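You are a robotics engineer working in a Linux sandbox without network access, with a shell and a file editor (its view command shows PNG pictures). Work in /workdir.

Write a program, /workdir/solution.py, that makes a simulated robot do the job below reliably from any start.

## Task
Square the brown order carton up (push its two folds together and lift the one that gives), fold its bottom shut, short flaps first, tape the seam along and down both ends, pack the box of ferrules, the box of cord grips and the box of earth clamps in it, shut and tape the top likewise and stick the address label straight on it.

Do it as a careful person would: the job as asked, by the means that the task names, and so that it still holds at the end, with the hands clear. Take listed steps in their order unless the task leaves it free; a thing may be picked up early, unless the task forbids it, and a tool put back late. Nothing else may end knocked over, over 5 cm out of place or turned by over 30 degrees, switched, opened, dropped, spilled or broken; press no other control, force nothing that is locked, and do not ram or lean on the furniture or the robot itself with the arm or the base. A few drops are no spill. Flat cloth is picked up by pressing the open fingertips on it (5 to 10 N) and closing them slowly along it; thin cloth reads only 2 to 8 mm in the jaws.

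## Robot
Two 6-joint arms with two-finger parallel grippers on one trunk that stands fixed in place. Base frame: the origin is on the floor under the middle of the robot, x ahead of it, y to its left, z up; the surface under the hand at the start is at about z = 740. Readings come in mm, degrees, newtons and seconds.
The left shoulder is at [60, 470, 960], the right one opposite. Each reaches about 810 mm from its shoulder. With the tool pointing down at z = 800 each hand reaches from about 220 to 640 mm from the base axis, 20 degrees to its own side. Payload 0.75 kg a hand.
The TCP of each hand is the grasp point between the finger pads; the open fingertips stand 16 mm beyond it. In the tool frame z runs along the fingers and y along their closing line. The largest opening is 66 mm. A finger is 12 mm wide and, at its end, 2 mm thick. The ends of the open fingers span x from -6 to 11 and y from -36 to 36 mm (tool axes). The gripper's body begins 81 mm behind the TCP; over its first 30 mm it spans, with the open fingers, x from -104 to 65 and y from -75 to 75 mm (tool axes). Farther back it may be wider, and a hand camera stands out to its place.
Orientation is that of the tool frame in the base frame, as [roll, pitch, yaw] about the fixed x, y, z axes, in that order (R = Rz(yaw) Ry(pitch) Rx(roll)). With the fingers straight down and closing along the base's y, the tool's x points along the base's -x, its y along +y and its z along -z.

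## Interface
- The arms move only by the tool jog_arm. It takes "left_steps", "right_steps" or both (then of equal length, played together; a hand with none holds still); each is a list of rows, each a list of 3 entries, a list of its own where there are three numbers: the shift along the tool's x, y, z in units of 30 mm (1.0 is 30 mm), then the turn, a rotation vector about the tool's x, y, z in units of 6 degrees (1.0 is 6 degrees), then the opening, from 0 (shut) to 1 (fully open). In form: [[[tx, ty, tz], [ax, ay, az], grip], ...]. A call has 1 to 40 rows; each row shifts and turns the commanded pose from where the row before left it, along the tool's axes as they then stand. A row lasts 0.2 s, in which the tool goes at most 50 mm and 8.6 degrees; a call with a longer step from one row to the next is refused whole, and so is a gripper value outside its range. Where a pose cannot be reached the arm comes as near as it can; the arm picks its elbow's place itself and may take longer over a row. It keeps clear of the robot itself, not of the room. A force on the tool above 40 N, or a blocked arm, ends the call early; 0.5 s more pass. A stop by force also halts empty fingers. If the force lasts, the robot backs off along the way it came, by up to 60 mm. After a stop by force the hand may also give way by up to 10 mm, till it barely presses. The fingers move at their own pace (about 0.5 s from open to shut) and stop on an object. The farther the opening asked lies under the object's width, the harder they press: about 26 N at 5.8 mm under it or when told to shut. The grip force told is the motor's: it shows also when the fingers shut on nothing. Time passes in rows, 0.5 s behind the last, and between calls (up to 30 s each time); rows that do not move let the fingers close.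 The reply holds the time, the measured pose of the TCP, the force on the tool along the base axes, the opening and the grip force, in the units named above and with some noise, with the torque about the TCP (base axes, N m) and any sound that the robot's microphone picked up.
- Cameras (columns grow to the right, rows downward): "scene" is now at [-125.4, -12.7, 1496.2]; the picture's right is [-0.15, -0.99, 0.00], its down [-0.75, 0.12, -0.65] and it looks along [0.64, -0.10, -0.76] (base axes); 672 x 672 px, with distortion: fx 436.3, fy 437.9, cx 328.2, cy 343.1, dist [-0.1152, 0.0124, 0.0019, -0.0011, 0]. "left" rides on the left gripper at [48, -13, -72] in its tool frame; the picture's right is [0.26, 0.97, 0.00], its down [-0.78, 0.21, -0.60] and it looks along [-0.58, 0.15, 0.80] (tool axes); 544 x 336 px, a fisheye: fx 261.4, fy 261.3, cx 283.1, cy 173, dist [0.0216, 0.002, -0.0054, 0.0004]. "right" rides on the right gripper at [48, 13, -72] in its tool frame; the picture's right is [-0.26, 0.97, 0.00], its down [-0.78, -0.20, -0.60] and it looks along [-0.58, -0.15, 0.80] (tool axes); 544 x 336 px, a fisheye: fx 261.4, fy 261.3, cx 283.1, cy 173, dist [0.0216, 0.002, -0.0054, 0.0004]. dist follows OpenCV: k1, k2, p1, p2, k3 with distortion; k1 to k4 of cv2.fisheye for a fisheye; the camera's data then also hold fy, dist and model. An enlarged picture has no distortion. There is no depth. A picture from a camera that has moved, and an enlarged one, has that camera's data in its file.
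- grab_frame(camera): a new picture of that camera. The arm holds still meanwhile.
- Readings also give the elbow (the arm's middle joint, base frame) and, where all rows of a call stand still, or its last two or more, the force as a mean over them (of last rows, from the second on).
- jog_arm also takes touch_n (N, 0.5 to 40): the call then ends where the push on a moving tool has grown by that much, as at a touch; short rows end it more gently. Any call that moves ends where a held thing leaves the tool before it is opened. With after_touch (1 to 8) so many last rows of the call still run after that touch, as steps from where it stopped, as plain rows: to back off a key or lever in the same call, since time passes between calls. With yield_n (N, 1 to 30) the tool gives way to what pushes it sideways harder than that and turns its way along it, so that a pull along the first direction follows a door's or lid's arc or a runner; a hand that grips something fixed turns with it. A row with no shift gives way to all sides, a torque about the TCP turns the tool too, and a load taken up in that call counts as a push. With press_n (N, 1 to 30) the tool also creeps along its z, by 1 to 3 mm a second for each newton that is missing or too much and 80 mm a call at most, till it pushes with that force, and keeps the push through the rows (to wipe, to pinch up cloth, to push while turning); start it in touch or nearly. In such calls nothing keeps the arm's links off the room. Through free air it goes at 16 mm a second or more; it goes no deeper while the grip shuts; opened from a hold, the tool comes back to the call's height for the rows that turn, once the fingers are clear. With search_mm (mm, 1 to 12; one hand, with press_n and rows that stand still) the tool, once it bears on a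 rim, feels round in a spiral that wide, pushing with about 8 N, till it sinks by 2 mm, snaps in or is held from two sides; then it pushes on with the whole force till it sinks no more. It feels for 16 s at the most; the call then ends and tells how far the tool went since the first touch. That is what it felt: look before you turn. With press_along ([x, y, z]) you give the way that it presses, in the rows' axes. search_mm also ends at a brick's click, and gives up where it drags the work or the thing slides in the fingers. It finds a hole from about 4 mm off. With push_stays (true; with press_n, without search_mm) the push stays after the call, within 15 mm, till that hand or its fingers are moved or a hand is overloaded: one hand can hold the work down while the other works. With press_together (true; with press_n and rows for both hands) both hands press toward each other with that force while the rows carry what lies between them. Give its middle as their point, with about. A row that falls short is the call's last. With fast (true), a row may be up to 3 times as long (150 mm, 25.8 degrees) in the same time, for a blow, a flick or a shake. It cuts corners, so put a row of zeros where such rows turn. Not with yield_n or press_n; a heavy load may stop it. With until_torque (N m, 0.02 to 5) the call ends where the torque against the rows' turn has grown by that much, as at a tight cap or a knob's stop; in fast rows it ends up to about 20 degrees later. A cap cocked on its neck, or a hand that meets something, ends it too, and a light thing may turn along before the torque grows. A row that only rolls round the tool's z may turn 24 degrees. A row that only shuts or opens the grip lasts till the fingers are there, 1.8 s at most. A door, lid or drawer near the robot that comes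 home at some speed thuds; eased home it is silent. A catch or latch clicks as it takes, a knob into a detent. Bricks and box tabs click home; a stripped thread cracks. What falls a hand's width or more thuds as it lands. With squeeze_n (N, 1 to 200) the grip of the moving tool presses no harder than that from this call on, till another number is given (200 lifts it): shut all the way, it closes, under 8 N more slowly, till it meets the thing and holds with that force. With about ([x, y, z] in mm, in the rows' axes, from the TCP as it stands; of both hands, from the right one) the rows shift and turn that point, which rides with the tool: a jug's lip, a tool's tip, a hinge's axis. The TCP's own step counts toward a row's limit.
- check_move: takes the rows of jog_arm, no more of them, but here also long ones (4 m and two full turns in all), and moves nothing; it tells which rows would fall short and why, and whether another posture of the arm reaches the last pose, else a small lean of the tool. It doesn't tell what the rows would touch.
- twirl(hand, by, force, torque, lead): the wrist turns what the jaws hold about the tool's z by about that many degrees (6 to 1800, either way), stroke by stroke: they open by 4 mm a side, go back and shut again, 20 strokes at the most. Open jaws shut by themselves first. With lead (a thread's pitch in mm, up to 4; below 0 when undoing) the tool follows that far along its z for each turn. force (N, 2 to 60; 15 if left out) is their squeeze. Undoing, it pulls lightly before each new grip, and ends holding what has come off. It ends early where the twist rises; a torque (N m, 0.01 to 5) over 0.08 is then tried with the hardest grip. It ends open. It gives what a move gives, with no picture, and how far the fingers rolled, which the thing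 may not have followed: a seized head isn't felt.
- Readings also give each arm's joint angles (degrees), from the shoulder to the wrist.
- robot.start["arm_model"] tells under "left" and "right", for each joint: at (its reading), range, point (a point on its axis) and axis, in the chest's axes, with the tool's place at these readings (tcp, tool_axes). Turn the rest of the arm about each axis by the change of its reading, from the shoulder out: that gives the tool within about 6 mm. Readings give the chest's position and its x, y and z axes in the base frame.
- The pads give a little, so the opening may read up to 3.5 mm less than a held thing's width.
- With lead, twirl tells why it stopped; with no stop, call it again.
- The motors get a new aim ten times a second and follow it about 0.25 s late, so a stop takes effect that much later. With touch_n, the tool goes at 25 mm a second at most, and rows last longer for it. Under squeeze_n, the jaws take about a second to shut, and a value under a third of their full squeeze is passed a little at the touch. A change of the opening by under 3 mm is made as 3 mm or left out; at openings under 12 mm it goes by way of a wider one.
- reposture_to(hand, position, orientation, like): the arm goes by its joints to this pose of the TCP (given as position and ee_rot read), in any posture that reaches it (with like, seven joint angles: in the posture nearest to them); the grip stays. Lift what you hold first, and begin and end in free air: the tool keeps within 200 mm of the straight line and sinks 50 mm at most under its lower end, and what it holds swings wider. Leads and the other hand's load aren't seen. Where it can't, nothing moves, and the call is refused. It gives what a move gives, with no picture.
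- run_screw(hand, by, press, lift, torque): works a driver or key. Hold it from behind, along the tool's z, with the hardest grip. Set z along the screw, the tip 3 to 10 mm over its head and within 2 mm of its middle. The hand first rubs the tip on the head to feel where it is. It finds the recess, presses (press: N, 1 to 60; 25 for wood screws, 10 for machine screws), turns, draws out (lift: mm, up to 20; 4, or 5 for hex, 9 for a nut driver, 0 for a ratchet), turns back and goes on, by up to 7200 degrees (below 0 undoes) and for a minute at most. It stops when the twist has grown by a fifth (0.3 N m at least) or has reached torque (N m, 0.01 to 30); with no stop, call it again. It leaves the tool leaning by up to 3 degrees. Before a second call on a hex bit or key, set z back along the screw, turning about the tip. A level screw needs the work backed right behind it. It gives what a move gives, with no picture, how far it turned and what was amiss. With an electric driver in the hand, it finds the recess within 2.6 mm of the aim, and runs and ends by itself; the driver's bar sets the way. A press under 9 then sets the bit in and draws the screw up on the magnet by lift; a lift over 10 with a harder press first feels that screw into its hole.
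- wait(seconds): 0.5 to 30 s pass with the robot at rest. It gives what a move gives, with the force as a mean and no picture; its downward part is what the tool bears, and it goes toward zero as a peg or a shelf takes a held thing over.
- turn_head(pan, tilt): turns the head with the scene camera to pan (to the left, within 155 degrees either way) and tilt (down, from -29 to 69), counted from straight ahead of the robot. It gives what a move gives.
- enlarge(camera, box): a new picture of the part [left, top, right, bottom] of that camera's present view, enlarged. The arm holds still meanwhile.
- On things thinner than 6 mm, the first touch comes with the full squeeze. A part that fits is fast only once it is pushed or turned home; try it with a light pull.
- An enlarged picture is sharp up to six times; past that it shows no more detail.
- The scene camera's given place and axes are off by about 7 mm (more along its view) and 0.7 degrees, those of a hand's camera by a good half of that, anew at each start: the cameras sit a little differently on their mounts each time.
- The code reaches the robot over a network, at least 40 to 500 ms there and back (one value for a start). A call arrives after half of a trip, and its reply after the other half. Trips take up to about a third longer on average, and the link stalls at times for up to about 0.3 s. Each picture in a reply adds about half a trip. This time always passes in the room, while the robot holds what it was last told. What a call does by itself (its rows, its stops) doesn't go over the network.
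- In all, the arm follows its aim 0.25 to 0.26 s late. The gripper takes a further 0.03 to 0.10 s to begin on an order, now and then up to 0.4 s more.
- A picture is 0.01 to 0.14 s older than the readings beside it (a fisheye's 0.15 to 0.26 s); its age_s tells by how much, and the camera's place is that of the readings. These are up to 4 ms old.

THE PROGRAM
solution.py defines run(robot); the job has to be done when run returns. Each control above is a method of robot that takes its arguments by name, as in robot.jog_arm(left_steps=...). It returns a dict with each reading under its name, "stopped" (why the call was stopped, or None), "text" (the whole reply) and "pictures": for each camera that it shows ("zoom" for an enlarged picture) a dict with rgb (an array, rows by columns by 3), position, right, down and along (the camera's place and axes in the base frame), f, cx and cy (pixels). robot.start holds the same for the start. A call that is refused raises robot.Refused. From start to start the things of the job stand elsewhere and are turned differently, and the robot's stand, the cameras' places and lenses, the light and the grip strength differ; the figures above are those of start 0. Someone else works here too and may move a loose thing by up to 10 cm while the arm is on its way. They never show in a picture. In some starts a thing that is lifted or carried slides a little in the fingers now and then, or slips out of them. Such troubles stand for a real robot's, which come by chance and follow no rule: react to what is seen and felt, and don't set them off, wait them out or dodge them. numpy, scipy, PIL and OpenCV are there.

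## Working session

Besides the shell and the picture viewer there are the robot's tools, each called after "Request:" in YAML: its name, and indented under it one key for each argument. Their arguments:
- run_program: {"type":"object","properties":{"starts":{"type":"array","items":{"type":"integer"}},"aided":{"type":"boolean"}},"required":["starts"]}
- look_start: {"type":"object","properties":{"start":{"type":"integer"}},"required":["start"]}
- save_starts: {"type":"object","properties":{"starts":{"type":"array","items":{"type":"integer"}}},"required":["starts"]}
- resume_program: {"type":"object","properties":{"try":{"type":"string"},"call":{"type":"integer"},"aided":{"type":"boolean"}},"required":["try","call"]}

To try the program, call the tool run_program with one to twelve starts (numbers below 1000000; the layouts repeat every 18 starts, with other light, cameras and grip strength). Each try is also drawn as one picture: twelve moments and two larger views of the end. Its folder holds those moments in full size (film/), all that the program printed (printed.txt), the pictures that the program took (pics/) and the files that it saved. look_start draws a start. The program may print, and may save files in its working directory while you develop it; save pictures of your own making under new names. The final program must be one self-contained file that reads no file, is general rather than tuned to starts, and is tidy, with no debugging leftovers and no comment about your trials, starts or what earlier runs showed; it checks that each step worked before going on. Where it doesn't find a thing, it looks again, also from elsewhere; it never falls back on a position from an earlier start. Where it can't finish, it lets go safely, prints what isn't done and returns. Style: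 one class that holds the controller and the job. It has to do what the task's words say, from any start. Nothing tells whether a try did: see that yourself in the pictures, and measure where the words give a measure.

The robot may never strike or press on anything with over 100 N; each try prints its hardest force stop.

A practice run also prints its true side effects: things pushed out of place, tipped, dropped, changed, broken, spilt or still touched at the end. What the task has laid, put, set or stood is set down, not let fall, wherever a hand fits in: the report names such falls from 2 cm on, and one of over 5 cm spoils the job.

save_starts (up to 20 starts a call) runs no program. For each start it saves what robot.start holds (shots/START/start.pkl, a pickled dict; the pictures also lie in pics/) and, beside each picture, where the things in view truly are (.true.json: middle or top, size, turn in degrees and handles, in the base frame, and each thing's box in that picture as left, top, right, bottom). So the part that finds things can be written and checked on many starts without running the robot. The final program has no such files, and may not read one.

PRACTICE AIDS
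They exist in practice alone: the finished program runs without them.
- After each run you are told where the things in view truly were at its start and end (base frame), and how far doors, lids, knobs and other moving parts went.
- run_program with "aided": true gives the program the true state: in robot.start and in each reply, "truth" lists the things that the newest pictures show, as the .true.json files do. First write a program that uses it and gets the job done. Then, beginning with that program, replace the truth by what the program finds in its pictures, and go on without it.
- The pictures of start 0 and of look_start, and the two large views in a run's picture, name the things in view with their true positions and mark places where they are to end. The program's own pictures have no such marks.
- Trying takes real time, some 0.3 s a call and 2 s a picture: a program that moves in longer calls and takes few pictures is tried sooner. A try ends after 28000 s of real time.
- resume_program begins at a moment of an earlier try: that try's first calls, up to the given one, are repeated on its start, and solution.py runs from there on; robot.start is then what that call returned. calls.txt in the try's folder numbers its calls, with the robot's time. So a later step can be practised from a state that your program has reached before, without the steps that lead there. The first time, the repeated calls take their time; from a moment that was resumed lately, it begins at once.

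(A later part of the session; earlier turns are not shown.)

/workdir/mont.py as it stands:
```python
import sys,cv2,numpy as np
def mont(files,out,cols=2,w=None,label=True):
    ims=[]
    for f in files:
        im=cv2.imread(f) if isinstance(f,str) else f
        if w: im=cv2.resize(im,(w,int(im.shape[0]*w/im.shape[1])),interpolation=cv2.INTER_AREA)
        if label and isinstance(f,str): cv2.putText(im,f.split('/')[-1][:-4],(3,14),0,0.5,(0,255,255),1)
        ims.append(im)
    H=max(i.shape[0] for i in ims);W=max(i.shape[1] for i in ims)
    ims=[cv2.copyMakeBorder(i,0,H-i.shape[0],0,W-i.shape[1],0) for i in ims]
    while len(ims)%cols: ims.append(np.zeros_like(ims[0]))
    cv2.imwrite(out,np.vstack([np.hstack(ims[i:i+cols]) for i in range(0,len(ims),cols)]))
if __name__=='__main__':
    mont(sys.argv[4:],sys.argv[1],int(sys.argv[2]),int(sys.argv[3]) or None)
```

```bash
cd /workdir && cat dev.py | head -150; for n in 038 042 043 044; do echo "#### $n"; cat runs/${n}_start3/solution.py; done
```

```text
import numpy as np, cv2, json, os, pickle
from scipy.spatial.transform import Rotation as Ro
np.set_printoptions(precision=1, suppress=True, linewidth=200)
A=lambda *v: np.array(v,float)
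def unit(v): v=np.asarray(v,float); return v/np.linalg.norm(v)
def rot(axis,deg): return Ro.from_rotvec(unit(axis)*np.radians(deg)).as_matrix()
def frame(z,y=None,x=None):
    z=unit(z)
    if y is not None:
        y=unit(np.asarray(y,float)-z*np.dot(y,z)); x=np.cross(y,z)
    else:
        x=unit(np.asarray(x,float)-z*np.dot(x,z)); y=np.cross(z,x)
    return np.column_stack([x,y,z])
DOWN=frame([0,0,-1],[0,1,0])
def rv(R): return np.degrees(Ro.from_matrix(R).as_rotvec())
def eul(e): return Ro.from_euler('xyz',e,degrees=True).as_matrix()
class Dev:
    def __init__(s,robot):
        s.robot=robot; s.r=robot.start; s.cmd={}; s.g={}; s.n=0
        for h in ('left','right'):
            s.cmd[h]=s.pose(h); s.g[h]=s.r[h+'_grip_width']/66 if s.r[h+'_gripper_force']<3 else 0
        s.g={h:min(1,max(0,v)) for h,v in s.g.items()}
        if s.r['clock']>0:
            best=None
            for f in os.listdir('/workdir/states'):
                t,a,b=map(float,f[:-4].split('_')); e=abs(t-s.r['clock'])+abs(a-s.r['left_position'][1])+abs(b-s.r['right_position'][0])
                if best is None or e<best[0]: best=(e,f)
            if best[0]<2.5: s.cmd,s.g=pickle.load(open('/workdir/states/'+best[1],'rb'))
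            print('state restored' if best[0]<2.5 else 'NO STATE',best)
    def key(s): return '/workdir/states/%.1f_%.0f_%.0f.pkl'%(s.r['clock'],s.r['left_position'][1],s.r['right_position'][0])
    def keep(s): pickle.dump((s.cmd,s.g),open(s.key(),'wb'))
    def pose(s,h): return np.array(s.r[h+'_position'],float), eul(s.r[h+'_ee_rot'])
    def rows(s,h,way,n):
        p,R=s.cmd[h]; g=s.g[h]; out=[]
        for w,k in zip(way,n):
            w=w or (None,None,None)
            p1=p if w[0] is None else np.asarray(w[0],float); R1=R if w[1] is None else w[1]
            if len(w)>2 and w[2] is not None: g=w[2]
            d=rv(R.T@R1)/k; dp=(p1-p)/k
            for i in range(k):
                out.append([(R.T@dp/30).tolist(),(d/6).tolist(),float(g)])
                R=R@Ro.from_rotvec(np.radians(d)).as_matrix()
            p=p1
        return out,(p,R),g
    def count(s,h,way,v,w):
        p,R=s.cmd[h]; n=[]
        for x in way:
            x=x or (None,None)
            p1=p if x[0] is None else np.asarray(x[0],float); R1=R if x[1] is None else x[1]
            n.append(max(1,int(np.ceil(max(np.linalg.norm(p1-p)/v,np.linalg.norm(rv(R.T@R1))/w)))))
            p,R=p1,R1
        return n
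    def go(s,left=None,right=None,v=30,w=7,rest=0,quiet=False,**kw):
        ways={h:(x if isinstance(x,list) else [x]) for h,x in (('left',left),('right',right)) if x is not None}
        m=max(len(x) for x in ways.values())
        ways={h:x+[None]*(m-len(x)+rest) for h,x in ways.items()}
        n=np.max([s.count(h,x,v,w) for h,x in ways.items()],axis=0)
        R={}; full={}
        for h,x in ways.items():
            p_,R_=s.cmd[h]; g_=s.g[h]; full[h]=[]
            for w_ in x:
                w_=w_ or (None,None); p_=p_ if w_[0] is None else w_[0]; R_=R_ if w_[1] is None else w_[1]; g_=w_[2] if len(w_)>2 and w_[2] is not None else g_
                full[h].append((p_,R_,g_))
        for h,x in ways.items(): R[h],s.cmd[h],s.g[h]=s.rows(h,x,n)
        for i in range(0,int(sum(n)),40):
            s.r=s.robot.jog_arm(**{h+'_steps':x[i:i+40] for h,x in R.items()},**kw)
            extra=[l for l in s.r['text'].split('\n') if not l.startswith(('left_','right_','clock','chest','head','left joints','right joints','truth'))]
            if extra: print('   !',' | '.join(extra).replace('the force on the tool changed by as much as was asked; the commanded pose now lies on the row\'s line, as far along as the tool got','touch')[:300])
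            if s.r['stopped'] or 'out of reach' in s.r['text']:
                for h in ways: s.cmd[h]=s.pose(h)
                if 'held thing left' in str(s.r['stopped'])+s.r['text']:
                    import re
                    k=i+int(re.search(r'row (\d+)',s.r['text']).group(1))-1; j=int(np.searchsorted(np.cumsum(n),k,side='right'))
                    rem={h:[(w_ or (None,None)) for w_ in x[j:]] for h,x in full.items()}
                    return s.go(**rem,v=v,w=w,quiet=quiet,**kw)
                break
        if not quiet:
            for h in ways: s.show(h)
        if 'press_n' in kw or 'yield_n' in kw:
            for h in ways: s.cmd[h]=s.pose(h)
        s.keep()
        return s.r
    def show(s,h):
        p,R=s.pose(h); c,Rc=s.cmd[h]
        print(f"t{s.r['clock']:.0f} {h[0].upper()} p",p,'err',p-c,rv(R@Rc.T),'F',np.array(s.r[h+'_contact_force']),'w',s.r[h+'_grip_width'],s.r[h+'_gripper_force'],'q',np.round(np.delete(s.r[h+'_joint angles'],2)).astype(int))
    def pic(s,cam='scene'):
        r=s.robot.grab_frame(camera=cam); s.truth=r.get('truth'); return r['pictures'][cam]
    def zoom(s,centre,radius,cam='scene',c=None):
        c=c or s.scene_cam()
        u=project(c,np.array([centre],float))[0]; d=np.linalg.norm(np.array(centre)-c['position']); k=radius/d*c['f']
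        H,W=c['rgb'].shape[:2]
        box=[int(max(0,u[0]-k)),int(max(0,u[1]-k)),int(min(W,u[0]+k)),int(min(H,u[1]+k))]
        r=s.robot.enlarge(camera=cam,box=box); s.truth=r.get('truth'); return r['pictures']['zoom']
    def scene_cam(s):
        if not hasattr(s,'sc'): s.sc=s.pic()
        return s.sc
    def tell(s,key='carton'):
        t=s.truth; t=t['things'] if isinstance(t,dict) else t
        o=[]
        for x in t or []:
            if key in x['name']:
                nm=x['name'].replace('brown order carton','C')
                o.append(f"{nm}:{x['now']}" if 'now' in x else f"{nm}:{x.get('centre',x.get('top'))} yaw {x.get('yaw')} tilt {x.get('tilt')}")
        print('   T','; '.join(sorted(x for x in o if 'inside' not in x)).replace('C ','').replace('bottom flap','B').replace('top flap','T').replace('.0',''))
def project(c,P):
    Q=(np.asarray(P,float)-c['position'])@np.array([c['right'],c['down'],c['along']]).T
    x,y=Q[...,0]/Q[...,2],Q[...,1]/Q[...,2]
    if c.get('model')=='radial':
        k1,k2,p1,p2,k3=c['dist']; r2=x*x+y*y; g=1+k1*r2+k2*r2**2+k3*r2**3
        x,y=x*g+2*p1*x*y+p2*(r2+2*x*x),y*g+p1*(r2+2*y*y)+2*p2*x*y
    elif c.get('model')=='fisheye':
        r=np.hypot(Q[...,0],Q[...,1]); t=np.arctan2(r,Q[...,2]); k=c['dist']
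        td=t*(1+k[0]*t**2+k[1]*t**4+k[2]*t**6+k[3]*t**8); x,y=Q[...,0]/r*td,Q[...,1]/r*td
    return np.stack([c['f']*x+c['cx'],c.get('fy',c['f'])*y+c['cy']],-1)
def ray(c,uv):
    uv=np.asarray(uv,float).reshape(-1,1,2)
    K=np.array([[c['f'],0,c['cx']],[0,c.get('fy',c['f']),c['cy']],[0,0,1]])
    if c.get('model')=='radial': n=cv2.undistortPoints(uv,K,np.array(c['dist'],float))
    elif c.get('model')=='fisheye': n=cv2.fisheye.undistortPoints(uv,K,np.array(c['dist'],float))
    else: n=cv2.undistortPoints(uv,K,None)
    n=n.reshape(-1,2); d=np.c_[n,np.ones(len(n))]@np.array([c['right'],c['down'],c['along']])
    return d/np.linalg.norm(d,axis=1,keepdims=True)
def onz(c,uv,z):
    d=ray(c,uv); p=np.array(c['position']); return p+d*((z-p[2])/d[:,2])[:,None]
def load(f):
    c=json.load(open(f[:-4]+'.json')); c={k:(np.array(v) if isinstance(v,list) else v) for k,v in c.items()}
    c['rgb']=cv2.imread(f)[...,::-1].copy(); return c
def campose(h,eye,target,up):
    sg=1 if h=='right' else -1
    Cr=np.column_stack([A(-0.26*sg,0.97,0),A(-0.78,-0.2*sg,-0.6),A(-0.58,-0.15*sg,0.8)])
    u,_,vt=np.linalg.svd(Cr); Cr=u@vt
    al=unit(np.asarray(target,float)-eye); dn=unit(-np.asarray(up,float)+al*np.dot(up,al)); rt=np.cross(dn,al)
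    R=np.column_stack([rt,dn,al])@Cr.T
    return np.asarray(eye,float)-R@A(48,13*sg,-72),R
LIM=A([-175,175],[-104,70],[2,178],[-175,175],[-105,126],[-175,175])
def fk(h,q):
    sg=1 if h=='right' else -1
    R=rot([0,0,1],sg*q[0]); p=A(60,-470*sg,960)
    R=R@rot([0,1,0],q[1]); e=p+R@A(60,0,300)
    R=R@rot([0,1,0],q[2]-90); w=e+R@A(300,0,0)
    R=R@rot([1,0,0],sg*q[3])@rot([0,1,0],q[4])@rot([1,0,0],sg*q[5])
    T=R@np.column_stack([[0,0,-1],[0,1,0],[1,0,0]])
    return w+199.7*T[:,2],T,e,w
def ik(h,p,T,flip=False):
    sg=1 if h=='right' else -1
    w=np.asarray(p,float)-199.7*T[:,2]-A(60,-470*sg,960)
    az=np.degrees(np.arctan2(w[1],w[0])); r=np.hypot(w[0],w[1]); D=np.hypot(r,w[2]); a=np.hypot(60,300)
    if D>a+300-0.5: return None
    el=np.degrees(np.arctan2(w[2],r)); b=np.degrees(np.arccos((a*a+D*D-300**2)/(2*a*D))); g=np.degrees(np.arccos((a*a+300**2-D*D)/(2*a*300)))
    q2=90-(el+b)-np.degrees(np.arctan2(60,300)); pitch=-(el+b)+(180-g); q3=pitch-q2+90
#### 038
import sys; sys.path.insert(0,'/workdir')
from dev import *
def run(robot):
    d=Dev(robot)
    def look():
        d.zoom(A(350,-200,800),260); th,k,T=d.carton()
        c=A(*k['centre']); c[2]=740; u=heading(k['yaw']); return th,c-100*u,c+240*u,u,np.cross(Z,u)
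    th,Lf,Rf,u,n=look()
    RL=lambda t: frame(u*sd(t)-Z*cd(t),x=u)
    RR=lambda t: frame(-u*sd(t)-Z*cd(t),x=-n)
    off={'left':A(5,0,16),'right':A(0,-np.sign(RR(15)[:,1]@-u)*33,16)}
    at=lambda h,p,t:(p-(RL if h=='left' else RR)(t)@off[h],(RL if h=='left' else RR)(t))
    now=lambda h: d.pose(h)[0]+d.pose(h)[1]@off[h]
    T={'left':20,'right':15}
    P0={'left':Lf-20*u,'right':Rf+20*u}
    d.goq(**{h:at(h,P0[h]+50*Z,T[h])+(0 if h=='left' else 1,) for h in T},quiet=True)
    d.go(**{h:at(h,P0[h]+22*Z,T[h]) for h in T},rest=1,quiet=True)
    z={}
    for h in T:
        d.go(**{h:at(h,P0[h]-10*Z,T[h])},v=3,touch_n=4,quiet=True); z[h]=now(h)[2]
    H={'left':0,'right':8}; cm={}
    for h,p in (('left',Lf-10*u),('right',Rf+10*u)): cm[h]=A(p[0],p[1],z[h]+H[h])
    for i in range(3):
        d.go(**{h:at(h,cm[h],T[h]) for h in T},v=4,rest=2,quiet=True)
        for h in T: cm[h][2]+=(z[h]+H[h]-now(h)[2])*.8 if H[h] else (-3 if i==0 else 0)
        cm['left']+=2.5*u; cm['right']-=4*u
    pl,pr=now('left'),now('right'); print(' heights',pl[2]-z['left'],pr[2]-z['right'],(pr-pl)@u); d.show('left'); d.show('right')
    def step(th,P,Pl,tl=20,tr=15):
        r=cm['right']+140*((cd(th)-1)*u+(sd(th)-sd(2))*Z); e=unit(r-pl)
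        d.go(left=loaded('left',*at('left',cm['left'],tl),Pl*e-3*Z),right=loaded('right',*at('right',r,tr),-P*e),v=5,rest=3)
        return look()[0]
    for a in ((2,9,8),(12,14,12),(12,20,13),(20,20,13),(30,16,12),(45,12,9,25),(60,9,7,30,20),(75,7,6,36,30),(85,7,6,38,35)):
        step(*a)
        if d.r['stopped']: break
#### 042
import sys; sys.path.insert(0,'/workdir')
from dev import *
def run(robot):
    d=Dev(robot)
    def look():
        d.zoom(A(350,-170,830),260); return d.carton()[0]
    u=heading(-92); n=np.cross(Z,u)
    RR=lambda t: frame(-u*sd(t)-Z*cd(t),x=-n)
    off=A(0,-np.sign(RR(15)[:,1]@-u)*33,16)
    at=lambda p,t:(p-RR(t)@off,RR(t))
    pr=d.pose('right')[0]+d.pose('right')[1]@off
    Rp=lambda th: 140*(cd(th)*u+sd(th)*Z)
    r0=pr-Rp(62)
    d.go(right=loaded('right',*at(r0+Rp(82),12),-3*u-3*Z),v=6,rest=2); look()
    d.go(right=loaded('right',*at(r0+Rp(82),12),-3*u-10*Z),v=6,rest=2); look()
    p,R=d.pose('left')
    d.go(left=(p-15*u+2*Z,R),v=4,rest=2); look()
    d.go(left=[(p-30*u+40*Z,R),(p-60*u+150*Z,R),(A(330,200,1000),DOWN)],quiet=True)
    for th,t,F in ((95,10,10),(110,5,6),(130,0,4),(110,5,2),(90,10,0),(75,10,0)):
        d.go(right=loaded('right',*at(r0+Rp(th),t),-F*.2*u-F*Z),v=6,rest=2); look()
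    d.go(right=(d.cmd['right'][0]+20*u+50*Z,None),v=6,rest=3); look()
#### 043
import sys; sys.path.insert(0,'/workdir')
from dev import *
def run(robot):
    d=Dev(robot)
    def look():
        d.zoom(A(350,-170,830),260); return d.carton()
    u=heading(-92); n=np.cross(Z,u)
    p0,R0=d.cmd['right']
    d.go(right=(p0-10*u-10*Z,R0),v=6,rest=2); look()
    d.go(right=(p0-18*u-19*Z,R0),v=6,rest=2); look()
    d.go(right=[(p0,R0),(p0+40*u+30*Z,R0),(p0+80*u+50*Z,R0),(p0+90*u+100*Z,R0)],v=8,rest=2); th,c,T=look()
    u=heading(c['yaw']); n=np.cross(Z,u); C=A(*c['centre'])+72*Z+70*cd(th)*u
    t=35
    RL=frame(u*cd(t)-Z*sd(t),x=-Z); RR=frame(-u*cd(t)-Z*sd(t),x=Z)
    P=C-40*n
    for h,R,s in (('left',RL,-1),('right',RR,1)): print(h,ik(h,*tip(P+s*130*u,R)),ik(h,*tip(P+s*130*u+150*Z,R)))
    d.goq(left=tip(P-140*u+130*Z,RL)+(0,),right=tip(P+140*u+130*Z,RR)+(0,))
    d.go(left=tip(P-130*u+5*Z,RL),right=tip(P+130*u+5*Z,RR),rest=2); look()
    d.go(left=tip(P-103*u+5*Z,RL),right=tip(P+103*u+5*Z,RR),v=5,rest=2); look()
    d.go(left=tip(P-99*u+5*Z,RL),right=tip(P+87*u+5*Z,RR),v=5,rest=2); look()
    for dx,dz in ((10,40),(40,80),(70,110),(80,130)):
        Q=P+dx*n+dz*Z
        d.go(left=tip(Q-99*u,RL),right=tip(Q+87*u,RR),v=8,rest=2); d.zoom(A(370,-170,870),260); d.carton()
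#### 044
import sys; sys.path.insert(0,'/workdir')
from dev import *
def run(robot):
    d=Dev(robot)
    def look():
        d.zoom(A(350,-170,880),270); return d.carton()
    th,c,T=look()
    u=heading(c['yaw']); n=np.cross(Z,u); C=A(*c['centre'])+72*Z+70*cd(th)*u
    b=15; t=20
    R0=frame(n*cd(b)-u*sd(b),y=-Z)
    def at(C,ph,yaw=0,t=t,back=0,off=0):
        M=rot(Z,yaw)@rot(-u,ph); H=C+M@(-55.5*n+72*Z); B=M@rot(-u,t)
        return tip(H-B@(n*45+Z*off)-back*(B@R0)[:,2],B@R0)
    d.goq(right=(A(200,-200,1020),at(C,0,t=45)[1],1))
    d.goq(right=at(C,0,back=45,off=10)+(1,)); look()
    d.go(right=at(C,0,off=10),v=10,rest=1); look()
    d.go(right=[at(C,0)+(0,),None,None],v=4,rest=2); look()
    def path(ph): return A(C[0]+50*ph/90,C[1],740+125.5*sd(ph)+73.5*cd(ph)+3)
    for a in (0,30,60):
        d.go(right=[at(path(ph),ph) for ph in range(a+5,a+31,5)],v=15,w=4,rest=2); look()
    d.go(right=at(path(90)+25*Z,90),v=8,rest=3); look()
    d.go(right=[at(path(90)+25*Z,90,-y) for y in range(10,91,10)],v=15,w=4,rest=3); look()
    d.go(right=at(path(90)-3*Z,90,-90),v=6,rest=2); look()
    d.go(right=at(path(90)-3*Z,90,-90,t=0),v=6,rest=2); look()
    d.go(right=[(None,None,.6),None,at(path(90),90,-90,t=0,back=70)],v=10,rest=2); look()
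```

```bash
cd /workdir && for n in 047 051 052 055 057; do echo "#### $n"; cat runs/${n}_start3/solution.py | tail -n +3; done; sed -n '150,230p' dev.py | grep -n "def \|^class " 
```

```text
#### 047
def run(robot):
    d=Dev(robot)
    def look():
        d.brief(); d.zoom(A(390,-160,900),230); return d.carton()
    go=lambda way,**k: d.go(right=way,quiet=True,**k)
    a=heading(-4); b=np.cross(Z,a)
    for s,H in ((1,A(289.5,-153,919)),(-1,A(489.5,-166,919))):
        i=s*a; ax=np.cross(Z,i); H=H+10*b
        R0=rot(a,15)@frame(-Z,x=-b); sg=-np.sign(R0[:,1]@i)
        def at(ph,r,al=None,w=0):
            R=rot(ax,ph if al is None else al)@R0
            return (H+r*rot(ax,ph)@Z-R@A(0,sg*w/2,16),R)
        d.goq(right=at(0,100)+(.7,),quiet=True)
        go([at(0,45),(None,None,0),None,None],v=15,rest=2)
        go([at(ph,45) for ph in range(5,56,5)],w=5,rest=2); look()
        go([at(55,45,55-k*5,66*k/6)+(k/6,) for k in range(1,7)]+[at(58,45,0,66)],w=8,rest=2); look()
        go([at(75,42,0,66),at(90,40,0,66)],v=6,rest=3); look()
        go([at(110,42,0,66),at(125,48,0,66)],v=6,rest=3); look()
        go([at(140,55,0,66)],v=6,rest=3); look()
        if s==-1: robot.wait(seconds=10); look()
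        go([at(125,48,0,66),at(100,42,0,66)],v=6,rest=3); look()
        go([at(60,45,0,66),at(25,100,0,66)],v=10,rest=2); look()
#### 051
def run(robot):
    d=Dev(robot)
    def look():
        d.brief(); d.zoom(A(390,-160,900),230); return d.carton()
    go=lambda way,**k: d.go(right=way,quiet=True,**k)
    for s in (1,-1):
        th,c,T=look(); a=heading(c['yaw']+180); b=np.cross(Z,a); C=A(*T['inside']['top'][:2],919)
        i=s*a; H=C-100*i+5*b; R=rot(np.cross(Z,i),-12)@frame(-Z,x=-b); sg=np.sign(R[:,1]@i)
        at=lambda dd,z,w:(H+dd*i+z*Z-R@A(0,sg*w/2,16),R,w/66)
        d.goq(right=at(45,90,66),quiet=True)
        go([at(45,-32,66)],v=10,rest=2); look()
        for w in (40,30,24,18):
            go([at(w-8,-32,w)],v=3,rest=3); look()
        go([at(45,-32,66),at(45,90,66)],v=10,rest=1)
    look()
#### 052
def run(robot):
    d=Dev(robot); look=d.stand
    go=lambda way,**k: d.go(right=way,quiet=True,**k)
    C,a,b=look()
    i=-a; H=C-100*i+5*b; R=rot(np.cross(Z,i),-5)@frame(-Z,x=-b); sg=np.sign(R[:,1]@i)
    at=lambda dd,z,w:(H+dd*i+z*Z-R@A(0,sg*w/2,16),R,w/66)
    d.goq(right=at(45,90,66),quiet=True)
    go([at(45,-32,66)],v=10,rest=1)
    go([at(w-8,-32,w) for w in (50,40,30,24,20)],v=5,rest=3); look()
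    go([at(45,-32,66),at(45,90,66)],v=10,rest=1)
    for s,top in ((1,35),(-1,50)):
        C,a,b=look(923)
        i=s*b; ax=np.cross(Z,i); H=C-72*i-50*a
        R0=frame(-Z,x=-a); sg=-np.sign(R0[:,1]@i)
        def at(ph,r,al=None,w=0):
            R=rot(ax,ph if al is None else al)@R0
            return (H+r*rot(ax,ph)@Z-R@A(0,sg*w/2,16),R)
        d.goq(right=at(0,90)+(.7,),quiet=True)
        go([at(0,42),(None,None,0),None,None],v=15,rest=2)
        go([at(ph,42) for ph in range(5,top+1,5)],w=5,rest=2); look()
        if s==1:
            go([at(top+3*k,42-k,top-k*3,4*k)+(k*4.5/66+.08,) for k in range(1,7)],w=8,rest=1); look()
            go([at(53+5*k,36,17-k*3,24+5*k)+((35+5*k)/66,) for k in range(1,7)],w=8,rest=1); look()
            go([at(103,37,0,54)],v=6,rest=3); look()
        else:
            go([at(top,42,top-k*5,66*(k-1)/6)+(min(1,k/6),) for k in range(1,8)],w=8,rest=1); look()
            go([at(60,42,0,66),at(75,40,0,66),at(103,39,0,66)],v=6,rest=3); look()
            go([(C-50*a-6*Z+16*Z,R0,.5)],v=6,rest=3); look()
        go([(d.cmd['right'][0]+100*Z,None)],v=10,rest=2)
    look()
#### 055
def run(robot):
    d=Dev(robot); look=d.stand
    for s in (1,-1):
        C,a,b=look(923)
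        i=s*b; ax=np.cross(Z,i); H=C-72*i-25*a
        R0=frame(-Z,x=-a)
        def at(x,z,lean): return tip(H+x*i+z*Z,rot(ax,lean)@R0)
        def edge(ph,dz):
            lean=np.interp(ph,(10,45),(21,35)); e=67-lean; sl=np.interp(ph,(0,55),(16,34))
            return at(70*sd(ph)-sl*cd(e)-3,70*cd(ph)-sl*sd(e)+3+dz,lean)
        d.goq(right=edge(0,30)+(0,),quiet=True)
        d.go(right=edge(0,-10),v=6,rest=1,quiet=True); look()
        d.go(right=[edge(ph,-14) for ph in (5,10,15,20,25,30)],v=4,rest=1,quiet=True); look()
        d.go(right=[edge(ph,-14) for ph in (35,40,45,50,55)],v=4,rest=1,quiet=True); look()
        d.go(right=[at(27,0,24),at(30,-6,12)],v=4,rest=1,quiet=True); look()
        d.go(right=[at(38,-12,5)],v=4,rest=1,quiet=True); look()
        d.go(right=[at(36,30,5),at(30,80,10)],v=10,rest=2,quiet=True)
    C,a,b=look(923); C=C-25*a
    d.go(right=tip(C+80*Z,R0)+(1,),rest=2,quiet=True)
    d.go(right=tip(C-12*Z,R0)+(1,),v=8,rest=2,quiet=True); look()
    d.go(right=tip(C-12*Z,R0)+(.5,),v=8,rest=2,quiet=True); look()
    d.go(right=tip(C+80*Z,R0)+(.5,),v=12,rest=2,quiet=True); look()
#### 057
def run(robot):
    d=Dev(robot); look=d.stand
    C,a,b=look(927)
    d.go(right=(A(300,-330,1080),DOWN,1),quiet=True)
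    Rg=rot(Z,3); o=A(511,-467,769); G=Gun(d)
    d.goq(right=(o+Rg@(G.pt+A(-30,0,110)),Rg@G.Rt,1),quiet=True)
    d.goq(left=viewpose('left',A(400,130,1000),A(400,-144,960)),quiet=True)
    d.go(right=[(o+Rg@(G.pt+A(-25,0,40)),None),(o+Rg@(G.pt+A(0,0,-2)),None)],v=10,rest=3)
    d.pic('right')
    d.go(right=(None,None,0),rest=4)
    d.pic('right')
    d.go(right=(o+Rg@(G.pt+A(0,0,200)),None),v=10,rest=3)
    d.pic('right')
    d.go(right=G.pose(A(480,-350,1030),gunR(-a,45)),v=15,w=4,rest=3)
    d.pic('right')
    P=C+40*a
    d.go(right=G.pose(P+105*Z,gunR(-a,45)),v=15,w=4,rest=3)
    d.zoom(A(380,-180,1000),260); d.pic('right'); d.pic('left')
6:def ok(h,p,T):
9:def truth(s,name):
12:def _q(s,h): return np.delete(s.r[h+'_joint angles'],2).astype(float)
13:def _jway(s,h,p,R,g=None,flip=False,q6=None):
20:def _goq(s,left=None,right=None,flip=False,**kw):
24:def ortho(c,o,ex,ey,xr,yr,s=3,grid=20,gamma=0.8):
39:def _log(s):
42:def _go(s,*a,**k):
45:def readlog(f):
51:def things(t): return t['things'] if isinstance(t,dict) else (t or [])
52:def gunpose(t,guess):
57:    def res(v):
64:def gunR(m,e):
67:def viewpose(h,eye,target):
75:class Gun:
76:    def __init__(s,d):
78:    def rel(s,fit=False):
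```

```bash
cd /workdir && cat tapelib.py; for n in 064 065 067 069; do echo "#### $n"; cat runs/${n}_start3/solution.py | tail -n +3; done; grep -n -A22 "^class Gun" dev.py; grep -n -A6 "^def gunR" dev.py
```

```text
from dev import *
class T:
    def __init__(s,robot,top=927):
        s.d=Dev(robot); s.G=Gun(s.d); s.top=top
        s.G.pt,s.G.Rt,s.k=pickle.load(open('/workdir/v/g.pkl','rb'))
    def look(s,fit=False,at=A(380,-150,960),rad=230):
        d,G=s.d,s.G
        d.zoom(at,rad)
        T={x['name'].replace('brown order carton','').strip():x for x in things(d.truth)}
        c=T['']; a=heading(c['yaw']+180); b=np.cross(Z,a); C=A(*c['centre'])-72*b; C[2]=s.top
        p,R=d.pose('right'); c,Gm=gunpose(d.truth,R@G.Rt.T)
        if fit: G.Rt=Gm.T@R; G.pt=Gm.T@(p-c)
        r=np.array([a,b,Z])@(c+Gm@ROLLER-C)
        print('   roller',r,'e %.0f'%np.degrees(np.arctan2(-Gm[2,0],Gm[2,1])),'yaw %.0f roll %.0f'%(57.3*Gm[:,2]@a,57.3*Gm[2,2]),'C',C[:2],T['']['yaw'],'dq',d.q('right')-branch('right',*d.cmd['right'],d.q('right')[3]))
        s.C,s.a,s.b,s.r=C,a,b,r
        return r
    def at(s,x,z,e):
        k=s.k; return s.G.pose(s.C+(x+k[0])*s.a+k[1]*s.b+(z+k[2])*Z,gunR(-s.a,e))
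    def to(s,x,z,e,v=8,w=3): s.d.go(right=s.at(x,z,e),v=v,w=w,rest=2,quiet=True)
    def step(s,x,z,e):
        s.to(x,z,e); r=s.look(); s.k[1]-=r[1]*0.7
#### 064
def run(robot):
    d=Dev(robot); G=Gun(d); S={}
    C,a,b=A(395,-144,927),heading(-7),heading(83)
    def look(fit=False):
        d.zoom(A(400,-150,980),260)
        T={x['name'].replace('brown order carton','').strip():x for x in things(d.truth)}
        c=T['']; a=heading(c['yaw']+180); b=np.cross(Z,a); C=A(*c['centre'])-72*b; C[2]=927
        p,R=d.pose('right'); c,Gm=gunpose(d.truth,R@G.Rt.T)
        if fit: G.Rt=Gm.T@R; G.pt=Gm.T@(p-c)
        r=np.array([a,b,Z])@(c+Gm@ROLLER-C)
        print('   roller',r,'e %.0f'%np.degrees(np.arctan2(-Gm[2,0],Gm[2,1])),'C',C[:2],T['']['yaw'],[T[k+' bottom flap']['now'] for k in('front','back') if k+' bottom flap' in T],'F',d.r['right_contact_force'],d.r['left_contact_force'],np.round(d.q('right')).astype(int))
        return C,a,b,r
    look(True)
    d.go(right=G.pose(C+130*a+90*Z,gunR(-a,70)),v=15,w=4,rest=2,quiet=True)
    RL=frame(-b*sd(66)-Z*cd(66),x=Z); Q=C-75*a-18*b
    d.go(left=(A(330,140,1080),None,0),quiet=True)
    d.goq(left=tip(Q+120*Z+90*b,RL)+(0,),quiet=True)
    d.go(left=tip(Q+75*Z,RL),v=10,rest=3,quiet=True)
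    d.go(left=tip(Q-18*Z,RL),v=5,rest=3)
    C,a,b,r=look()
    k=np.zeros(3)
    def to(s,z,e,v=6):
        d.go(right=G.pose(C+(s+k[0])*a+k[1]*b+(z+k[2])*Z,gunR(-a,e)),v=v,w=3,rest=2,quiet=True)
    to(135,30,78,10); to(135,-10,87,10); to(132,-45,91,10); C,a,b,r=look(True)
    to(128,-45,92); C,a,b,r=look(); k+=A(128,0,-45)-r
    to(112,-45,92); C,a,b,r=look(); k[1]-=r[1]
    to(102,-45,92); C,a,b,r=look(); k[1]-=r[1]
    to(102,-15,92); C,a,b,r=look(); k[1]-=r[1]
    to(102,22,90); C,a,b,r=look(); k[1]-=r[1]
    to(90,20,85); to(85,0,80); C,a,b,r=look(); k[1]-=r[1]
    print(singular(G,C+k[0]*a+k[1]*b+k[2]*Z,a),k)
    pickle.dump((G.pt,G.Rt,k),open('/workdir/v/g.pkl','wb'))
#### 065
def run(robot):
    t=T(robot); d=t.d; t.look(); a,b,k=t.a,t.b,t.k
    t.step(85,0,65)
    s,e,_=singular(t.G,t.C+k[0]*a+k[1]*b+k[2]*Z,a)
    d.go(right=[t.at(85+(s-85)*u,0,65+(e+8-65)*u) for u in np.linspace(0,1,8)[1:]],v=10,w=3,rest=2,quiet=True); t.look()
    d.go(right=[t.at(s,0,e+x) for x in (5,2.5,-2.5,-5,-8)],v=30,w=6,rest=2,quiet=True); t.look()
    t.step(65,0,e-7)
    t.step(35,0,e-6)
    t.step(0,0,e-6)
    p,R=d.cmd['left']
    d.go(left=[(p+50*Z,R),(p+50*Z+68*b+20*a,R),(p+68*b+20*a,R)],v=8,rest=2); t.look()
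    t.step(-40,0,27)
    t.step(-80,0,23)
    t.step(-122,0,20)
    t.to(-122,-8,20); t.step(-102,-10,20)
    t.step(-102,-30,20)
    t.step(-102,-60,20)
    t.to(-170,-50,20); t.look(); 
#### 067
def run(robot):
    t=T(robot); d=t.d; r=t.look(True); a,b=t.a,t.b
    p,R=d.cmd['right']; Gm=R@t.G.Rt.T; t.k=np.array([a,b,Z])@(p+Gm@(ROLLER-t.G.pt)-t.C)-r; print(t.k)
    t.step(-130,-20,14)
    for x in (-118,-112,-106): t.step(x,-20,14)
    for z in (-32,-44,-56,-68,-80): t.step(-106,z,14)
    t.to(-170,-50,20); t.look(); 
#### 069
def run(robot):
    t=T(robot); d=t.d; r=t.look(True); a,b,C=t.a,t.b,t.C; G=t.G
    print(G.pt, rv(G.Rt@Gun(d).Rt.T))
    p,R=d.cmd['left']; d.go(left=[(p+70*Z,R),(p+120*Z+120*Y,R)],v=15)
    p,R=d.cmd['right']; d.go(right=[(p+150*Z,R)],v=15,rest=1)
    Rg=rot(Z,3); o=A(511,-467,769)
    p1,R1=G.pose(A(480,-350,1060),gunR(-X,45)); q=ik('right',p1,R1); print(q,d.q('right'))
    d.goq(right=(p1,R1),rest=2)
    d.go(right=(o+Rg@(G.pt+A(0,0,150)),Rg@G.Rt),v=20,w=5,rest=2); d.zoom(o+100*Z,200); G.rel(True)
    d.go(right=(o+Rg@(G.pt+A(0,0,40)),Rg@G.Rt),v=15,rest=2); d.zoom(o,200); G.rel()
    d.go(right=(o+Rg@(G.pt+A(0,0,0)),Rg@G.Rt),v=6,rest=2); d.zoom(o,200); G.rel()
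    d.go(right=[(None,None,1),None,None,(o+Rg@(G.pt+A(-25,0,40)),None),(o+Rg@(G.pt+A(-30,0,150)),None)],v=10,rest=1); d.zoom(o,200); print(truth({'truth':d.truth},'green tape gun'))
    d.goq(right=(A(390,-350,1000),DOWN,0))
    P=C+60*a; P[2]=850
    def at(s,P,gap,ph=0): 
        R=rot(b,ph)@frame(-s*b*cd(30)-Z*sd(30),x=-Z); return tip(P+s*(73.5+gap)*b,R)
    def both(P,gap,ph=0): return dict(left=at(1,P,gap,ph),right=at(-1,P,gap,ph))
    def look(): d.zoom(A(380,-150,860),250); d.carton()
    d.goq(**both(P+80*Z,60,-20),rest=1)
    d.go(**both(P,15,-20),v=15,rest=2)
    d.go(**both(P,-20,-20),v=4,rest=3); look()
    for k in (20,50,80):
        d.go(**both(P+k*Z-k*.6*a,-20,-20),v=5,rest=3); look()
224:class Gun:
225-    def __init__(s,d):
226-        s.d=d; a=np.radians(38); s.Rt=frame(A(np.sin(a),0,-np.cos(a)),x=-X); s.pt=A(-46,-16,0)
227-    def rel(s,fit=False):
228-        d=s.d; p,R=d.pose('right'); gp=gunpose(d.truth,R@s.Rt.T)
229-        if gp is None: print('no gun'); return
230-        c,G=gp; k=[x for x in things(d.truth) if x['name']=='brown order carton']; s.c,s.G=c,G
231-        print('  TCP in gun',G.T@(p-c),'rot',rv(s.Rt@R.T@G),'roller',c+G@ROLLER,'elev %.0f'%np.degrees(np.arctan2(-G[2,0],G[2,1])),np.round(G[:,2],2).tolist(),[(x['centre'],x['yaw']) for x in k])
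232-        if fit: s.Rt=G.T@R; s.pt=G.T@(p-c)
233-    def pose(s,roller,G): return (roller+G@(s.pt-ROLLER),G@s.Rt)
234-def _hzoom(s,cam,centre,radius):
235-    p,R=s.pose(cam); sg=1 if cam=='right' else -1
236-    Cr=np.column_stack([A(-0.26*sg,0.97,0),A(-0.78,-0.2*sg,-0.6),A(-0.58,-0.15*sg,0.8)]); C=R@Cr
237-    c=dict(position=p+R@A(48,13*sg,-72),right=C[:,0],down=C[:,1],along=C[:,2],f=261.4,cx=283,cy=173,model='fisheye',dist=[0,0,0,0],rgb=np.zeros((336,544)))
238-    return s.zoom(centre,radius,cam,c)
239-Dev.hzoom=_hzoom
240-def jac(h,q):
241-    p,T,_,_=fk(h,q); J=np.zeros((6,6))
242-    for i in range(6):
243-        dq=np.zeros(6); dq[i]=1e-3; p2,T2,_,_=fk(h,q+dq); J[:3,i]=(p2-p)/1000/np.radians(1e-3); J[3:,i]=rv(T2@T.T)/1e-3
244-    return J
245-KJ=A(75,270,110,58,70,8)
246-def loaded(h,p,R,F,flip=False):
213:def gunR(m,e):
214-    xg=-np.cos(np.radians(e))*m-np.sin(np.radians(e))*Z; zg=-np.cross(m,Z)
215-    return np.column_stack([xg,np.cross(zg,xg),zg])
216-def viewpose(h,eye,target):
217-    best=None; al=unit(np.asarray(target,float)-eye)
218-    for a in range(0,360,15):
219-        up=rot(al,a)@unit(Z-al*al[2]); p,R=campose(h,np.asarray(eye,float),target,up); q=ik(h,p,R)
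```

```bash
cd /workdir && for n in 074 076; do echo "#### $n"; cat runs/${n}_start3/solution.py | tail -n +3; done; grep -n -A10 "^def singular" dev.py; grep -n -A12 "^def gunpose" dev.py; grep -n "ROLLER=" dev.py; ls runs/067_start3 runs/067_start3/pics | head -40
```

```text
#### 074
def run(robot):
    d=Dev(robot); d.sync('right',A(390,-350,1000),DOWN)
    def look():
        d.zoom(A(380,-150,860),250); th,c,T=d.carton()
        f=A(*c['centre']); k=T.get('back wall')
        if k is None or 'centre' not in k: return
        k=A(*k['centre']); b=unit((f-k)*A(1,1,0)); print('     C',(f+k)/2,'inside',T.get('inside',{}).get('top')); return (f+k)/2*A(1,1,0)+740*Z,np.cross(b,Z),b
    def at(h,P,gap,F,ph):
        s=1 if h=='left' else -1
        R=rot(b,ph+20)@frame(-s*b,x=-Z); p,R=tip(P+s*(76+gap)*b+(15*Z if s>0 else 0),R); return loaded(h,p,R,-s*b*F+Z*F*.15)+(0,)
    def both(P,ph=0,gap=-4,F=6): return {h:at(h,P,gap,F,ph) for h in ('left','right')}
    for back,h0,h1,h2,dx in ((55,125,255,158,40),(62,122,230,127,50)):
        C,a,b=look(); P=C-back*a+h0*Z
        d.goq(**both(P+30*Z,0,40,0),rest=1,quiet=True)
        d.go(**both(P,0,15,0),v=15,rest=2,quiet=True)
        d.go(**both(P),v=4,rest=2,quiet=True)
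        Q=C-back*a
        d.go(**both(Q+(h1-30)*Z+dx/2*a,40),v=6,w=4,rest=2,quiet=True); look()
        d.go(**both(Q+h1*Z+dx*a,90),v=6,w=4,rest=3); look()
        d.go(**both(Q+(h2-3)*Z+dx*a,90),v=6,rest=2,quiet=True); look()
        d.go(**both(Q+h2*Z+dx*a,90,40,0),v=6,rest=1,quiet=True)
    look()
#### 076
def run(robot):
    d=Dev(robot)
    def look():
        d.zoom(A(360,-30,830),250); T={x['name'].replace('brown order carton','').strip():x for x in things(d.truth)}
        f=A(*T['']['centre']); a=heading(T['']['yaw']); b=np.cross(Z,a); C=f-72*b; C[2]=740
        print('  C',C[:2],T['']['yaw'],[(k[7:10],(np.array([a,b,Z])@(A(*x['centre'])-C)).round().tolist(),x['yaw'],x['tilt']) for k,x in T.items() if k.startswith('box')],{k[:6]:v['now'] for k,v in T.items() if 'top flap' in k and abs(v['now'])>2})
        return C,a,b,T
    d.go(left=(d.cmd['left'][0]+A(0,120,120),None),quiet=True)
    C,a,b,T=look()
    R=frame(b*cd(42)-Z*sd(42),x=Z); R2=frame(Y*cd(42)-Z*sd(42),x=Z)
    d.go(right=(d.cmd['right'][0]+A(0,-30,80),None),quiet=True)
    d.goq(right=tip(C-100*b+100*Z,R)+(1,),quiet=True)
    d.go(right=[tip(C-90*b+60*Z,R),tip(A(330,-45-74,800),R2)],v=8,rest=2,quiet=True)
    d.go(right=[tip(A(330,-150,800),R2),tip(A(330,-300,950),R2)],v=20,quiet=True)
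    for name,slot in (('ferrules',-1),('cord grips',1),('earth clamps',0)):
        C,a,b,T=look(); x=T['box of '+name]; c=A(*x['centre']); L,W,H=x['size']; e1=heading(x['yaw']); e1*=np.sign(e1[1])
        Rg=frame(-Z*cd(34)-e1*sd(34),x=e1); off=L/2-28
        P=c-off*e1+(H/2-16)*Z
        d.goq(left=tip(P-110*Rg[:,2],Rg)+(1,),quiet=True); d.pic('left')
        d.go(left=[tip(P-40*Rg[:,2],Rg)],v=12,rest=2,quiet=True); d.pic('left')
        d.go(left=[tip(P,Rg),None,(None,None,0),None,None],v=8,rest=3); d.pic('left')
        d.go(left=[tip(P+200*Z,Rg)],v=12,rest=2); d.pic('left'); look()
        R=rot(b,-slot*19)@frame(-Z*cd(26)-b*sd(26),x=b)
        Q=C+slot*(100-W/2-12)*a-36*b
        Q0=C+slot*35*a-(off)*b
        d.go(left=[tip(Q0+240*Z,R)],v=15,w=4,rest=2,quiet=True); d.pic('left')
        d.go(left=[tip(Q0+190*Z,R),tip(Q+140*Z,R),tip(Q+85*Z,R)],v=8,rest=2); look()
        d.go(left=[tip(Q+(52 if slot else 42)*Z,R)],v=5,rest=2); look(); d.pic('left')
        d.go(left=[(None,None,min(1,(W+10)/66)),None,None],rest=2,quiet=True)
        d.go(left=[tip(Q+100*Z-slot*5*a,R),tip(Q+220*Z-slot*25*a,R)],v=10,quiet=True)
    d.go(left=(d.cmd['left'][0]+A(0,150,30),None),quiet=True); look()
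291:def singular(G,C,a):
292-    best=None
293-    for s in range(-100,111,5):
294-      for e in range(20,70,1):
295-        q=ik('right',*G.pose(C+s*a,gunR(-a,e)))
296-        if q is not None and (best is None or q[4]<best[0]): best=(q[4],s,e)
297-    return best
298:def singular(G,C,a):
299-    from scipy.optimize import minimize
300-    def f(v):
301-        q=ik('right',*G.pose(C+v[0]*a,gunR(-a,v[1]))); return 999 if q is None else q[4]**2
302-    r=minimize(f,A(40,40),method='Nelder-Mead',options=dict(initial_simplex=[[40,40],[70,40],[40,50]],xatol=.05,fatol=1e-4))
303-    return r.x[0],r.x[1],r.fun**.5
304-def _sync(s,h,p=None,R=None):
305-    if p is None: p,R=s.cmd[h]
306-    s.r=s.robot.reposture_to(hand=h,position=list(map(float,p)),orientation=Ro.from_matrix(R).as_euler('xyz',degrees=True).tolist())
307-    s.cmd[h]=(np.array(p,float),R); s.show(h); s.keep()
308-Dev.sync=_sync
201:def gunpose(t,guess):
202-    from scipy.optimize import least_squares
203-    g=next((x for x in things(t) if 'gun' in x['name']),None)
204-    if g is None: return None
205-    c=A(*g['centre']); hd=A(*g['handles'][0])
206-    def res(v):
207-        R=Ro.from_rotvec(v).as_matrix()@guess
208-        tilt=np.degrees(np.arccos(np.clip(R[2,2],-1,1))); yaw=np.degrees(np.arctan2(R[1,0],R[0,0]))
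209-        return np.r_[R@A(-94,-16,0)+c-hd,tilt-g['tilt'],((yaw-g['yaw']+180)%360-180)*np.hypot(R[0,0],R[1,0]),v*.3]
210-    v=least_squares(res,np.zeros(3)).x
211-    return c,Ro.from_rotvec(v).as_matrix()@guess
212-ROLLER=A(141.5,-50.5,0)
213-def gunR(m,e):
212:ROLLER=A(141.5,-50.5,0)
runs/067_start3:
calls.txt
film
film.png
log.pkl
pics
printed.txt
solution.py

runs/067_start3/pics:
299_scene.json
299_scene.png
300_zoom.json
300_zoom.png
302_zoom.json
302_zoom.png
304_zoom.json
304_zoom.png
306_zoom.json
306_zoom.png
308_zoom.json
308_zoom.png
310_zoom.json
310_zoom.png
312_zoom.json
312_zoom.png
314_zoom.json
314_zoom.png
316_zoom.json
316_zoom.png
318_zoom.json
318_zoom.png
321_zoom.json
321_zoom.png
```

View /workdir/start0/pics/000_scene.png

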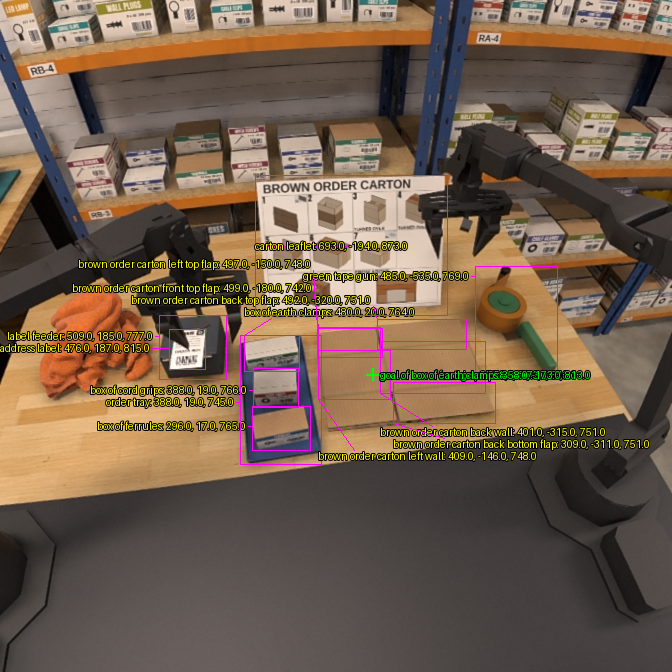

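```bash
cd /workdir && ls runs/065_start3/pics/*zoom.png | tr '\n' ' '; cat runs/065_start3/printed.txt | cut -c1-170 | head -40; python3 mont.py v/m.png 3 520 $(ls runs/064_start3/pics/*zoom.png | sed -n '2p;6p') $(ls runs/065_start3/pics/*zoom.png | sed -n '6p') runs/067_start3/pics/321_zoom.png $(ls runs/069_start3/pics/*zoom.png | sed -n '2p;5p')
```

```text
runs/065_start3/pics/274_zoom.png runs/065_start3/pics/276_zoom.png runs/065_start3/pics/278_zoom.png runs/065_start3/pics/280_zoom.png runs/065_start3/pics/282_zoom.png runs/065_start3/pics/284_zoom.png runs/065_start3/pics/286_zoom.png runs/065_start3/pics/288_zoom.png runs/065_start3/pics/291_zoom.png runs/065_start3/pics/293_zoom.png runs/065_start3/pics/295_zoom.png runs/065_start3/pics/297_zoom.png runs/065_start3/pics/300_zoom.png runs/065_start3/pics/302_zoom.png runs/065_start3/pics/304_zoom.png runs/065_start3/pics/306_zoom.png state restored (0.8999999999999773, '398.6_-143_489.pkl')
   roller [91.   1.8  8.1] e 81 C [ 394.2 -150.5] 173.0 [90.3, 90.4] F [9.2, 2.7, 7.1] [-0.2, -1.0, 13.5] [ 23  12  77  41  63 104]
   roller [88.3  1.4  8.3] e 66 C [ 394.2 -150.5] 173.0 [90.3, 90.4] F [5.6, 2.3, 5.7] [-0.7, -0.7, 14.2] [30 -1 96 38 44 95]
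   roller [112.   -7.4  -0. ] e 43 C [ 394.2 -150.5] 173.0 [88.7, 90.3] F [8.2, 4.9, -0.1] [0.4, -0.4, 15.1] [ 40 -10 119  35  13  83]
   roller [109.6 -13.3  -1. ] e 28 C [ 394.2 -150.5] 173.0 [88.7, 90.3] F [3.2, 0.8, 0.8] [0.3, -0.4, 14.5] [ 50 -12 134  31 -14  81]
   roller [105.4 -13.6  13. ] e 23 C [ 387.5 -148.6] 174.0 [88.3, 90.4] F [9.8, 4.8, -2.6] [-2.1, 0.6, 15.5] [ 54 -14 135  47 -16  66]
   roller [97.2 -9.9 33.7] e 18 C [ 371.5 -146.6] 174.0 [88.9, 90.3] F [11.3, 3.7, -1.1] [-4.2, 2.3, 14.7] [ 62 -16 136  64 -21  51]
   roller [ 14.6 -27.1  10.1] e 28 C [ 394.2 -152.5] 173.0 [89.6, 90.5] F [12.5, -1.4, 2.5] [-7.2, 3.2, 12.8] [ 73 -17 137  78 -32  45]
   ! heard: snap
t424 L p [353.3 -77.5 948.6] err [ 5.  -4.3 33.1] [-3.1 -1.1  0.5] F [ 1.3 -2.2 15.3] w 0.0 15.6 q [49 35 86 92 43 66]
   roller [ -9.2 -21.7  11.5] e 27 C [ 395.8 -143.2] 167.0 [90.3, 89.9] F [-0.7, 0.2, 1.3] [1.3, -2.2, 15.3] [ 77 -18 137  78 -31  44]
   ! heard: rip
   roller [-23.8  -0.6  11.9] e 23 C [ 395.8 -143.2] 167.0 [90.4, 89.0] F [0.3, -5.6, 0.6] [0.9, -1.0, 16.4] [ 86  -5 128  83 -46  44]
   ! heard: rip
   roller [-63.8  -1.3  12. ] e 19 C [ 395.8 -143.2] 167.0 [90.4, 89.0] F [2.3, -6.3, 0.1] [0.1, -1.4, 17.3] [ 96   0 127  84 -57  46]
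   ! heard: rip
   roller [-118.6   -0.7   -9.1] e 22 C [ 395.8 -143.2] 167.0 [90.4, 89.0] F [1.3, -5.6, -3.3] [1.4, -1.8, 17.3] [104   5 124  88 -64  50]
   ! heard: rip
   roller [-119.    -0.   -11.2] e 20 C [ 395.8 -143.2] 167.0 [90.4, 89.0] F [-8.4, 8.4, -1.9] [0.2, -1.0, 17.5] [103   6 125  84 -62  52]
   roller [-120.    -0.5  -11.9] e 17 C [ 394.8 -147.2] 167.0 [90.4, 88.9] F [-8.3, 6.1, 6.2] [0.6, 0.0, 15.7] [103   7 126  80 -62  54]
   roller [-119.9    0.8  -11.4] e 7 C [ 401.3 -159.7] 169.0 [90.3, 88.9] F [-6.9, 6.1, 6.3] [0.3, -0.6, 16.0] [103  12 128  78 -64  59]
   ! heard: snap
   roller [-177.9  -37.8  -66.2] e 23 C [ 403.3 -149.7] 169.0 [90.4, 88.9] F [2.0, -2.3, -5.7] [-0.8, 0.0, 17.6] [112  12 128  87 -69  62]
```

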